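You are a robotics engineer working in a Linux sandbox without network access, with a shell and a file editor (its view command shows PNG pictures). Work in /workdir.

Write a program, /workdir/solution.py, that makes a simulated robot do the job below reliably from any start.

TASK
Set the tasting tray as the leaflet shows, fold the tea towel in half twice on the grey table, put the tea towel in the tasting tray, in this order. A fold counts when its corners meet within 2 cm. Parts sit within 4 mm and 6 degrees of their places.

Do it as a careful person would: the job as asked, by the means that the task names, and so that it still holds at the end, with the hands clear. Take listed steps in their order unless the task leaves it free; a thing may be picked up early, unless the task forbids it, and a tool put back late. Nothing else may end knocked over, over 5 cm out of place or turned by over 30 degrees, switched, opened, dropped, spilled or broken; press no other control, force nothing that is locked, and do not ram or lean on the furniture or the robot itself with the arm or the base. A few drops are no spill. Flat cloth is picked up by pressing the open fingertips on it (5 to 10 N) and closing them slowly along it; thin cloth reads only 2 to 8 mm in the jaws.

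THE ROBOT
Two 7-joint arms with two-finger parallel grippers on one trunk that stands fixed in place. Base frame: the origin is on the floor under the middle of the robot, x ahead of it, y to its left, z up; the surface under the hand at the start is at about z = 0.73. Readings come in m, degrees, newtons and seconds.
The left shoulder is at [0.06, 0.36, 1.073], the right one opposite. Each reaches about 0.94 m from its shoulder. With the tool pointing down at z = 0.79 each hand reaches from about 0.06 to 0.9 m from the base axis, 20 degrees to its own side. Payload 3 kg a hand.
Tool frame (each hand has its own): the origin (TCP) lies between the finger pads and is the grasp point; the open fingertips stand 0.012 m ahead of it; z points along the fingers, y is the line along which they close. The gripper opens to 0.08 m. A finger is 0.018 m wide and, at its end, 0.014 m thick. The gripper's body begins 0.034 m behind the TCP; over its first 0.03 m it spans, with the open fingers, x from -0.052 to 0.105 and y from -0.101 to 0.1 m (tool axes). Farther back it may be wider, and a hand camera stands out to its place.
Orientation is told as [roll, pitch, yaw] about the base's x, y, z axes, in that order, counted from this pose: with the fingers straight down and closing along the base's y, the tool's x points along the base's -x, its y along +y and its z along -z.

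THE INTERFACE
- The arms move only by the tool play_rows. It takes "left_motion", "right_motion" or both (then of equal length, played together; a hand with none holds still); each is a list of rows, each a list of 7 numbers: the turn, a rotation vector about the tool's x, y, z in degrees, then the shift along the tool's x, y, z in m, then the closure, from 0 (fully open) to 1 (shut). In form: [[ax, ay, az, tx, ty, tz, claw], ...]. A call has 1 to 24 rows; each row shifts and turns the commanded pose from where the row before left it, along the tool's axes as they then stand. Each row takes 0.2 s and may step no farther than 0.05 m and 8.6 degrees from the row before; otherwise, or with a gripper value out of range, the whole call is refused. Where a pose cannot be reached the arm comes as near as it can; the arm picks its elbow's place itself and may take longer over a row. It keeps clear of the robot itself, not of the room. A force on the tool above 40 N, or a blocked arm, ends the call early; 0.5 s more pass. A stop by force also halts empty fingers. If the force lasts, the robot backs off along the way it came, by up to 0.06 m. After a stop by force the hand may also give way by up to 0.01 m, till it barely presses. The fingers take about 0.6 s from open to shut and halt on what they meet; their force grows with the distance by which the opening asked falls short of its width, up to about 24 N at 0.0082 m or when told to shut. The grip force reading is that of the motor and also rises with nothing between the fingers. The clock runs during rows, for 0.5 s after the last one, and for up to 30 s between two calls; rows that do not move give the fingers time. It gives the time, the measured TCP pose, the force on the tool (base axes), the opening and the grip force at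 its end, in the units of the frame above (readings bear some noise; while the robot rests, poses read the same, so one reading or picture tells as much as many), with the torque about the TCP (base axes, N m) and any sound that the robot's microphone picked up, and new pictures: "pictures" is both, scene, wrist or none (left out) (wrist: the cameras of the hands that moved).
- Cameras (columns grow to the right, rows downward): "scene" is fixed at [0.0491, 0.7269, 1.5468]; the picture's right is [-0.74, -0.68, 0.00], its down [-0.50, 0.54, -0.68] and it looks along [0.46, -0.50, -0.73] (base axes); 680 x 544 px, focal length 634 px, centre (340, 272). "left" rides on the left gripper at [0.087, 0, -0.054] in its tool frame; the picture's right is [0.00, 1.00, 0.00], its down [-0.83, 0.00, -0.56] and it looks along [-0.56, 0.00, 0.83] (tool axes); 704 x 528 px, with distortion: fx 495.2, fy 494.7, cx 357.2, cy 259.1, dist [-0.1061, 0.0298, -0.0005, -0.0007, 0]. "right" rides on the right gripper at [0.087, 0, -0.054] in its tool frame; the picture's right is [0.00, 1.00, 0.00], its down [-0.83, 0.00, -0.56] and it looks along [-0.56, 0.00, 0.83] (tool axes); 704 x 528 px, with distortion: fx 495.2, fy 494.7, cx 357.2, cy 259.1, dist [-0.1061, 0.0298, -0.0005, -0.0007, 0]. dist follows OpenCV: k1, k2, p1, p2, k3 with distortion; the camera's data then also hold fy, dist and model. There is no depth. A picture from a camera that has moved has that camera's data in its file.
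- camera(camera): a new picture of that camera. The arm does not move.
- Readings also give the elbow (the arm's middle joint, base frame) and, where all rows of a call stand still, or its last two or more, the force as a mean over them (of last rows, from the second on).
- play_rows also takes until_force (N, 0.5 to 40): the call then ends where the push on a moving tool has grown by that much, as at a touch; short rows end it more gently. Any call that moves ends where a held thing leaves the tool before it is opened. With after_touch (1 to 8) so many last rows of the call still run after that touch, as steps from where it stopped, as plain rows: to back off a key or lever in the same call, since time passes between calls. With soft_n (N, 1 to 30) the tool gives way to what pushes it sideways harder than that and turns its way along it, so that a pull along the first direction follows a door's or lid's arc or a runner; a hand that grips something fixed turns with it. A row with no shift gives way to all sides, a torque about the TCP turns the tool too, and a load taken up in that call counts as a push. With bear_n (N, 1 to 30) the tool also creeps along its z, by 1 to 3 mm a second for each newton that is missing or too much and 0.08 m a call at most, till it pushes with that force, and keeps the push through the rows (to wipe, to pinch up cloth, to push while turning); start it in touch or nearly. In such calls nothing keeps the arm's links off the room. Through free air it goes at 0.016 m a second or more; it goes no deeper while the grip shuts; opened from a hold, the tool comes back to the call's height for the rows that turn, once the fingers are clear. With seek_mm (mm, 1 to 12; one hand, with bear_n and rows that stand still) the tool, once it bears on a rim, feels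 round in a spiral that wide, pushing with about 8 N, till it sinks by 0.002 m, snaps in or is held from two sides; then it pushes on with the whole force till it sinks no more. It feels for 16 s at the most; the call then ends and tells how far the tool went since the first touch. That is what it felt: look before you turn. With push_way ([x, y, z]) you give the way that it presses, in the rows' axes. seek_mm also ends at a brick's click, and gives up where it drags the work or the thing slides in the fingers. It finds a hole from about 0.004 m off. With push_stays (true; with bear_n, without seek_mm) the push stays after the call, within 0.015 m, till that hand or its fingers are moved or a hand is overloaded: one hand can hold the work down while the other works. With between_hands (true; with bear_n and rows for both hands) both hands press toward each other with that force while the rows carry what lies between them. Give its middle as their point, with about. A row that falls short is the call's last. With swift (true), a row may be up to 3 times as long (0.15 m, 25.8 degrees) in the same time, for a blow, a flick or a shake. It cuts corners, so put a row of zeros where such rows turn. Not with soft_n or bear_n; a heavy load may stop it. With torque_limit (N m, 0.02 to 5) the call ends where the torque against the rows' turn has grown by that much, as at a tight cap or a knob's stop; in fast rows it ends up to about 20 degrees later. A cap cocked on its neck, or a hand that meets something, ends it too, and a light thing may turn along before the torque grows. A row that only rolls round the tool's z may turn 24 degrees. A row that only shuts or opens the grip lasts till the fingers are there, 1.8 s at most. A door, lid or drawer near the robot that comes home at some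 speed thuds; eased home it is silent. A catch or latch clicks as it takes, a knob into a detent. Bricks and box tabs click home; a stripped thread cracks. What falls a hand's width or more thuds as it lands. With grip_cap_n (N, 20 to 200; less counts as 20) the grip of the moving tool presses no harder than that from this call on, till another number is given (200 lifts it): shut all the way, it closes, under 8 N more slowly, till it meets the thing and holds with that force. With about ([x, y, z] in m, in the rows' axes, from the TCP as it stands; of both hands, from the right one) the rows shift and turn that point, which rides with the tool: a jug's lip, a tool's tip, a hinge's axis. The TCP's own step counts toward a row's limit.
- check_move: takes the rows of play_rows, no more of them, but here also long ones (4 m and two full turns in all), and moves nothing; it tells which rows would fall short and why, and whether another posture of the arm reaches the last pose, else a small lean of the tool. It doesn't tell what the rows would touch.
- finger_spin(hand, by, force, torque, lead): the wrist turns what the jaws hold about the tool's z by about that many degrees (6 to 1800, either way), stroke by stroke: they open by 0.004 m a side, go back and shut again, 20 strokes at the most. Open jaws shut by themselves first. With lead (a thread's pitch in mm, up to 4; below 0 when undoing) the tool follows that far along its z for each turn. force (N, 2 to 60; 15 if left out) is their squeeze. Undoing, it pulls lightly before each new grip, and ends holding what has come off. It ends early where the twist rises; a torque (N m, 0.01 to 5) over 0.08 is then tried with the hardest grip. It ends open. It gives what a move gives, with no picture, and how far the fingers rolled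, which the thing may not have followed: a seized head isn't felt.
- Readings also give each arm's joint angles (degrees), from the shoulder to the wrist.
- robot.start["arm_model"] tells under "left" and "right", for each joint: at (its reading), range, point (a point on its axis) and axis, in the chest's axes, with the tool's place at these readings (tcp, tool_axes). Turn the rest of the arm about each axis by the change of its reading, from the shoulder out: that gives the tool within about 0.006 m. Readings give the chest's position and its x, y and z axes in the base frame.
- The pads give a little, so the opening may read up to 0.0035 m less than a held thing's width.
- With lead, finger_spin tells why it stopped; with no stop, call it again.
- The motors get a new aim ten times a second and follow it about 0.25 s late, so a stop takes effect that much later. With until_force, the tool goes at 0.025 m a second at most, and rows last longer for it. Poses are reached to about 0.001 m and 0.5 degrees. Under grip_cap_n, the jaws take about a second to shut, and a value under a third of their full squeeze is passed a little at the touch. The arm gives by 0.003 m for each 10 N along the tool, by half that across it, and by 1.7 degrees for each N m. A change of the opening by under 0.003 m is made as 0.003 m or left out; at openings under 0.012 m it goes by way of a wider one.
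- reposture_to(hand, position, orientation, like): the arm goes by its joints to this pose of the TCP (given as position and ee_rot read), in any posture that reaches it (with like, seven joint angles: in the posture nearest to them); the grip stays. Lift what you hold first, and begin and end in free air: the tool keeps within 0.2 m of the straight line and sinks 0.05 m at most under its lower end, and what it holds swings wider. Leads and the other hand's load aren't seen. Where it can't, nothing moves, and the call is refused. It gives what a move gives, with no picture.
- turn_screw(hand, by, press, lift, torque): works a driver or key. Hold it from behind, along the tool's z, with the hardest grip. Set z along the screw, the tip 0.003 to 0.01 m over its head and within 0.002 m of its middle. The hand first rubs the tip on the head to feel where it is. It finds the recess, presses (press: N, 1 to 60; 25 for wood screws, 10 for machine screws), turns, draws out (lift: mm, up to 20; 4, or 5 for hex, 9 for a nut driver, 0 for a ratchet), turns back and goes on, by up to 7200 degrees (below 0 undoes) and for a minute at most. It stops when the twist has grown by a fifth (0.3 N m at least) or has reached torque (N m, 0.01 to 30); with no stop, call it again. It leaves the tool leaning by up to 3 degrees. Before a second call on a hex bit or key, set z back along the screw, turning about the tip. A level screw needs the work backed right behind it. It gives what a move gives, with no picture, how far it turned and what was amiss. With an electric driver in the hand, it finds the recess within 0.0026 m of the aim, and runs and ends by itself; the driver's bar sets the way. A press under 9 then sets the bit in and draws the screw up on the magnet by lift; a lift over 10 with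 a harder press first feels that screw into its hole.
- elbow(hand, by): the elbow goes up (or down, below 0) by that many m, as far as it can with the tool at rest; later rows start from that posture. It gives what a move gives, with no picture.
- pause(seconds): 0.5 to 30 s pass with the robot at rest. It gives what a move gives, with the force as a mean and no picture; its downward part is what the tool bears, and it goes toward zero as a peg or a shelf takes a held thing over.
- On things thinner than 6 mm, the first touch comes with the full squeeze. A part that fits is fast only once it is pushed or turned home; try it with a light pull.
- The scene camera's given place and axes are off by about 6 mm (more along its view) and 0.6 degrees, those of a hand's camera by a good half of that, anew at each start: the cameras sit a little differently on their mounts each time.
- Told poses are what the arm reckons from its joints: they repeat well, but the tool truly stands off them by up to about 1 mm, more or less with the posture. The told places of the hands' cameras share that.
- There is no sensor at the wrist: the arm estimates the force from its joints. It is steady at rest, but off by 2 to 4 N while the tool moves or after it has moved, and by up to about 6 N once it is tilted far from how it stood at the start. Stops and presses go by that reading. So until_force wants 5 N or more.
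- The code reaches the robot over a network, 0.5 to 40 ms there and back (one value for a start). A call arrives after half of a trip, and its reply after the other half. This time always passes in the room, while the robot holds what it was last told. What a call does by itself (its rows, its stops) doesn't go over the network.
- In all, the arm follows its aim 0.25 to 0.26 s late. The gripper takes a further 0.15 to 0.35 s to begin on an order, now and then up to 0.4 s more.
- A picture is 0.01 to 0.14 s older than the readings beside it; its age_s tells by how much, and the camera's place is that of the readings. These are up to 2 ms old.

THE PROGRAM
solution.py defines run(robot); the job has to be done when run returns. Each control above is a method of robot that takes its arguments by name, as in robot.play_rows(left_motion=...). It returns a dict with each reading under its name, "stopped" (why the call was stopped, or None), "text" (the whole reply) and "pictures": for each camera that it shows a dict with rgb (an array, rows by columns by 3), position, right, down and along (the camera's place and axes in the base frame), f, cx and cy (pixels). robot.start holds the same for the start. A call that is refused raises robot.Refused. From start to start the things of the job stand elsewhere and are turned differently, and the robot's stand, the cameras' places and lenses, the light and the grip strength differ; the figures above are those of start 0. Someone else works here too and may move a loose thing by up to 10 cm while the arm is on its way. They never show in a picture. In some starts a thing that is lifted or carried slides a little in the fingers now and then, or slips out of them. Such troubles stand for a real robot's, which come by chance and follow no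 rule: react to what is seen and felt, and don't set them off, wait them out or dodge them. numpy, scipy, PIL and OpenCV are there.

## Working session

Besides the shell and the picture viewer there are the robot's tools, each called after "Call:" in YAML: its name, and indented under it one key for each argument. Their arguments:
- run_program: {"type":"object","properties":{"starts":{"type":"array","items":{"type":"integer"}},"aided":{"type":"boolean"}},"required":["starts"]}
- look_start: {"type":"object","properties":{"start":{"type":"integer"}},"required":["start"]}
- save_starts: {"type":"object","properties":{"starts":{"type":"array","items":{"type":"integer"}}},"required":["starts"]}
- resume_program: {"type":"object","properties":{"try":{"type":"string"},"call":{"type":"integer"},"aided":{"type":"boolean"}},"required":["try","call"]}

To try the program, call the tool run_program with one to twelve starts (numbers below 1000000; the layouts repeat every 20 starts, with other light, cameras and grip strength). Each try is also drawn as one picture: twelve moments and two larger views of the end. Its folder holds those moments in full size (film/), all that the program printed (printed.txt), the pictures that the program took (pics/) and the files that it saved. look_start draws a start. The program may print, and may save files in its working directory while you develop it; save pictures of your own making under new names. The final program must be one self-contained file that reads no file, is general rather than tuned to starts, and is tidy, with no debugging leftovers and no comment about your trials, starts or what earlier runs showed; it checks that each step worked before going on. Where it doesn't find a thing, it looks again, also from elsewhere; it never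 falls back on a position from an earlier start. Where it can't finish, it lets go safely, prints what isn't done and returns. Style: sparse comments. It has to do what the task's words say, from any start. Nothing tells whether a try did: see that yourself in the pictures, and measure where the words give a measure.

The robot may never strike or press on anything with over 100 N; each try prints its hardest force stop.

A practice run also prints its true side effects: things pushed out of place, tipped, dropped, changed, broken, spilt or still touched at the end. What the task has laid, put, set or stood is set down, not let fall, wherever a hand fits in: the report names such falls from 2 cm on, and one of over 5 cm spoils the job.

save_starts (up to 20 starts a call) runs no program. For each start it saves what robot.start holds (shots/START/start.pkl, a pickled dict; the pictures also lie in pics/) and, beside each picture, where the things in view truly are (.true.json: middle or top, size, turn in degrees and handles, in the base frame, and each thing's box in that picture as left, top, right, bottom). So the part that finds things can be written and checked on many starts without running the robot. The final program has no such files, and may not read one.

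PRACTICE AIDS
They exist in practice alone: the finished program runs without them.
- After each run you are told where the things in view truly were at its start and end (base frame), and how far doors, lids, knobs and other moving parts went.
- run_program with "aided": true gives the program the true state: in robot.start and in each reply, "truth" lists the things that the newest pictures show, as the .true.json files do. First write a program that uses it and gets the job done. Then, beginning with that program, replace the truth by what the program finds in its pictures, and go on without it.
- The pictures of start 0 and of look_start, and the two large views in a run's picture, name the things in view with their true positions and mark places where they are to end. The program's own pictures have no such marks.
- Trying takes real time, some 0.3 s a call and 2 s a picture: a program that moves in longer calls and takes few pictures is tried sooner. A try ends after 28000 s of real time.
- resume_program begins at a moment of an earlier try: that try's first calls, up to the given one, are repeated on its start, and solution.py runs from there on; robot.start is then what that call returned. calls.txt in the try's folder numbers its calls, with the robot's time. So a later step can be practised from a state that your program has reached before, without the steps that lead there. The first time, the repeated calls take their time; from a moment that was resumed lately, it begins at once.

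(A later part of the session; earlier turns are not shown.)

View /workdir/runs/180_start146/film.png

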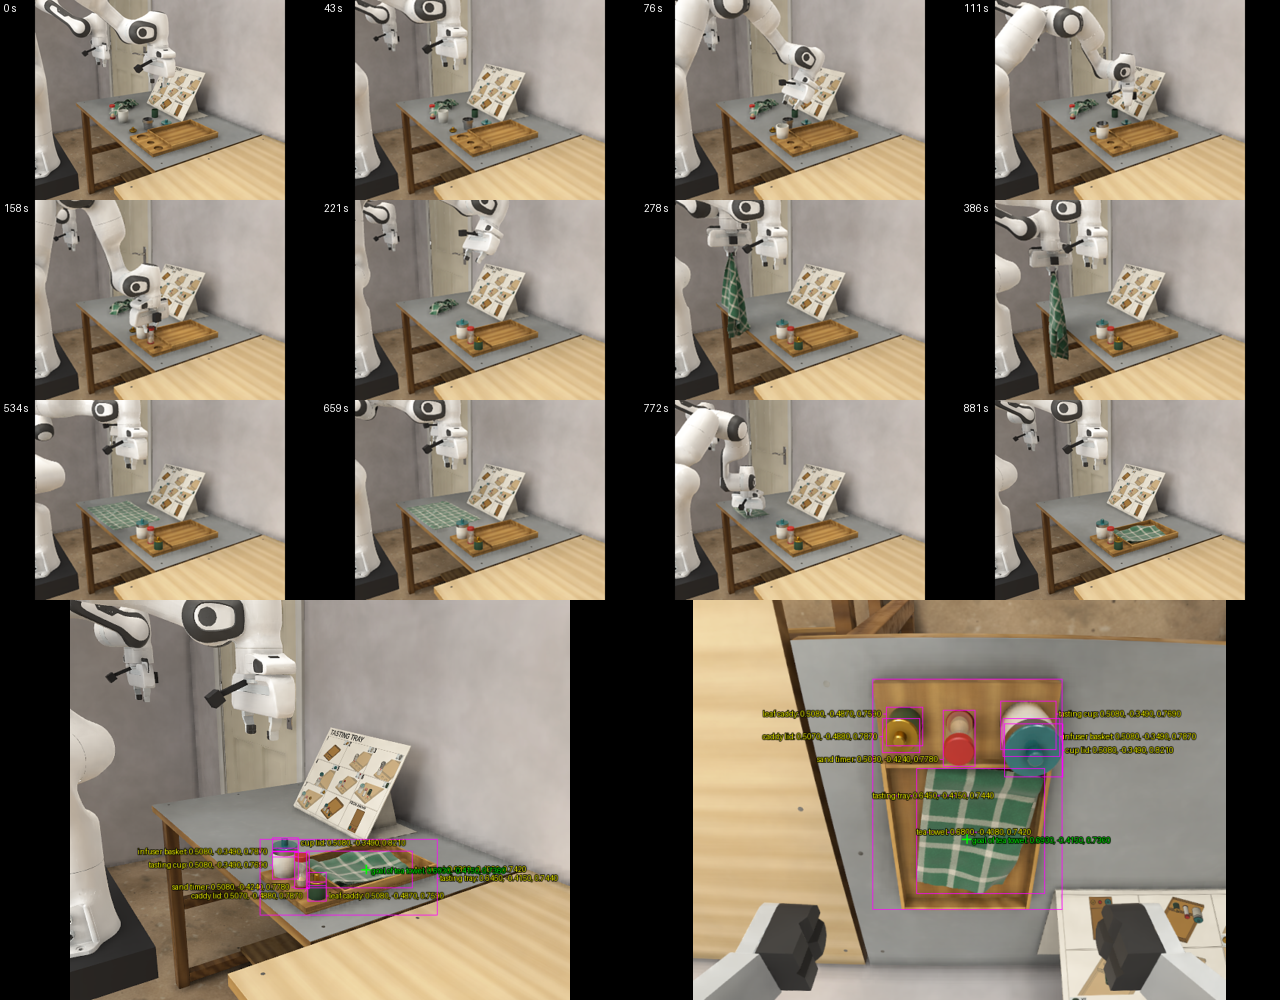

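View /workdir/runs/180_start136/film.png

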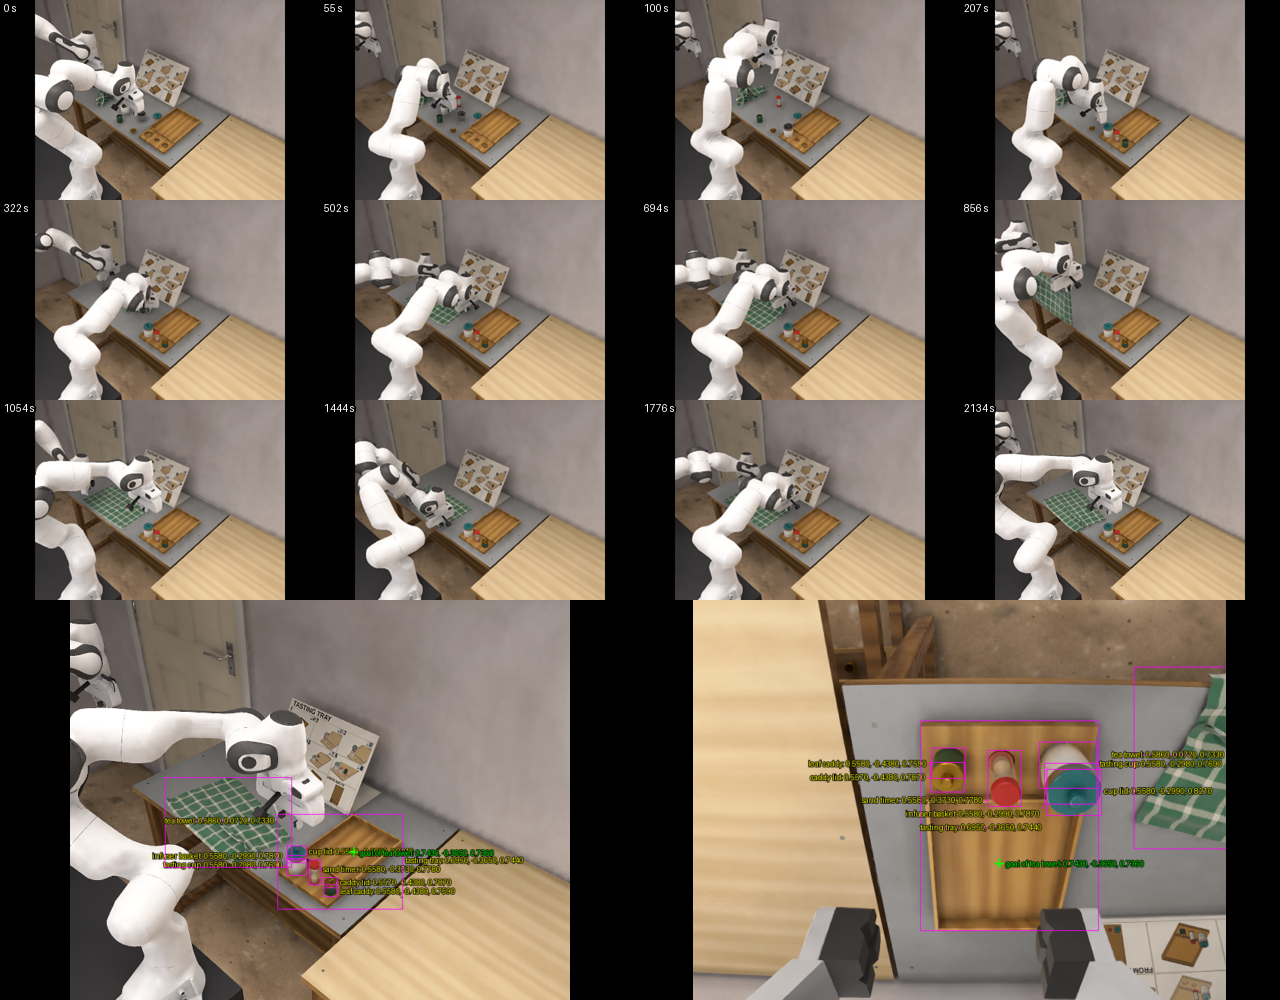

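```bash
cd /workdir; cat runs/180_start1*/calls.txt | cut -d' ' -f4- | sort | uniq -c | sort -rn | head -12 | cut -c1-200; python3 - <<'EOF'
from PIL import Image
ks=[137,138,139,140,141,142,143,144,145,147]
im=Image.new('RGB',(5*330,2*330))
for i,k in enumerate(ks):
    a=Image.open(f'runs/180_start{k}/film.png').crop((790,620,1170,1000)).resize((330,330))
    im.paste(a,((i%5)*330,(i//5)*330))
im.save('view/end180.png')
EOF
cmp solution.py runs/180_start147/solution.py && echo unchanged
```

```text
   7057 play_rows
   1368 camera
    173 pause
     23 reposture_to
unchanged
```

View /workdir/view/end180.png

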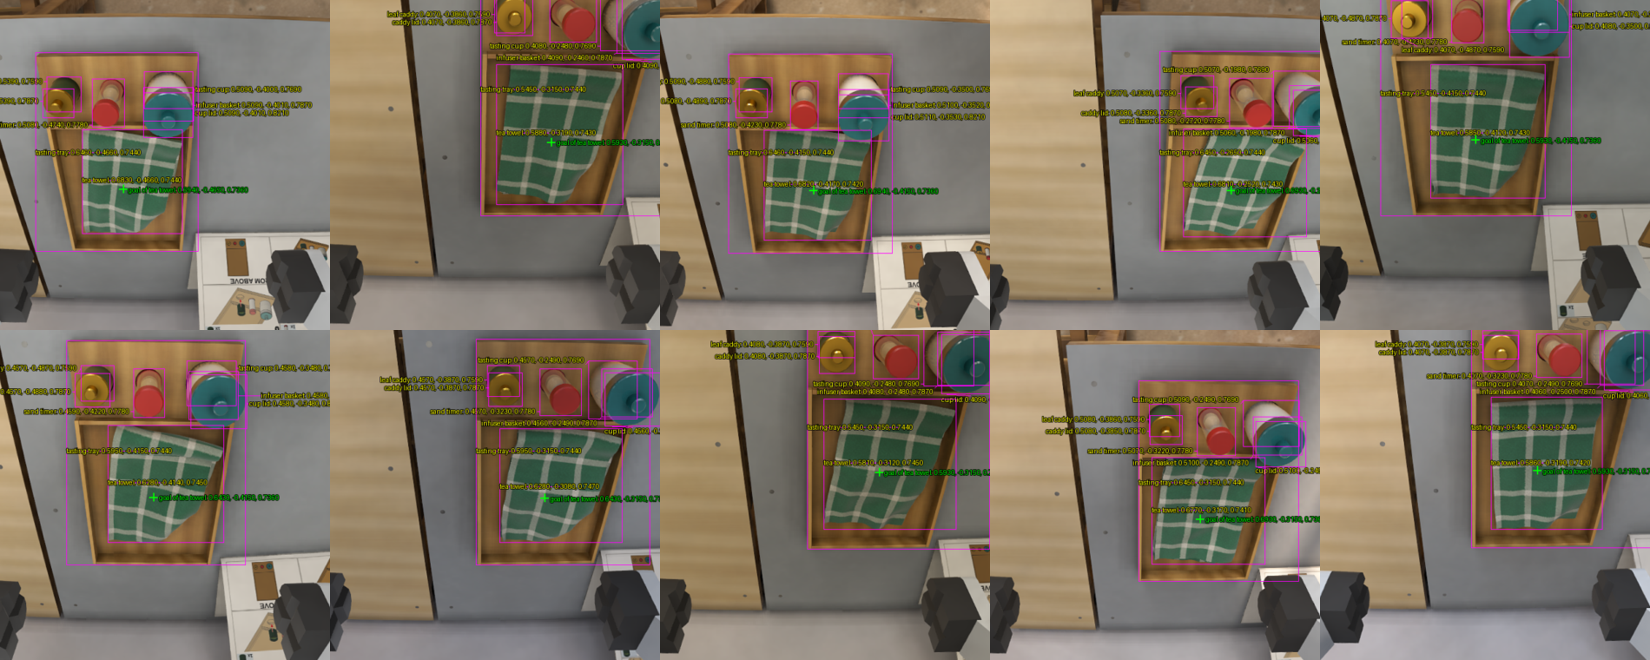

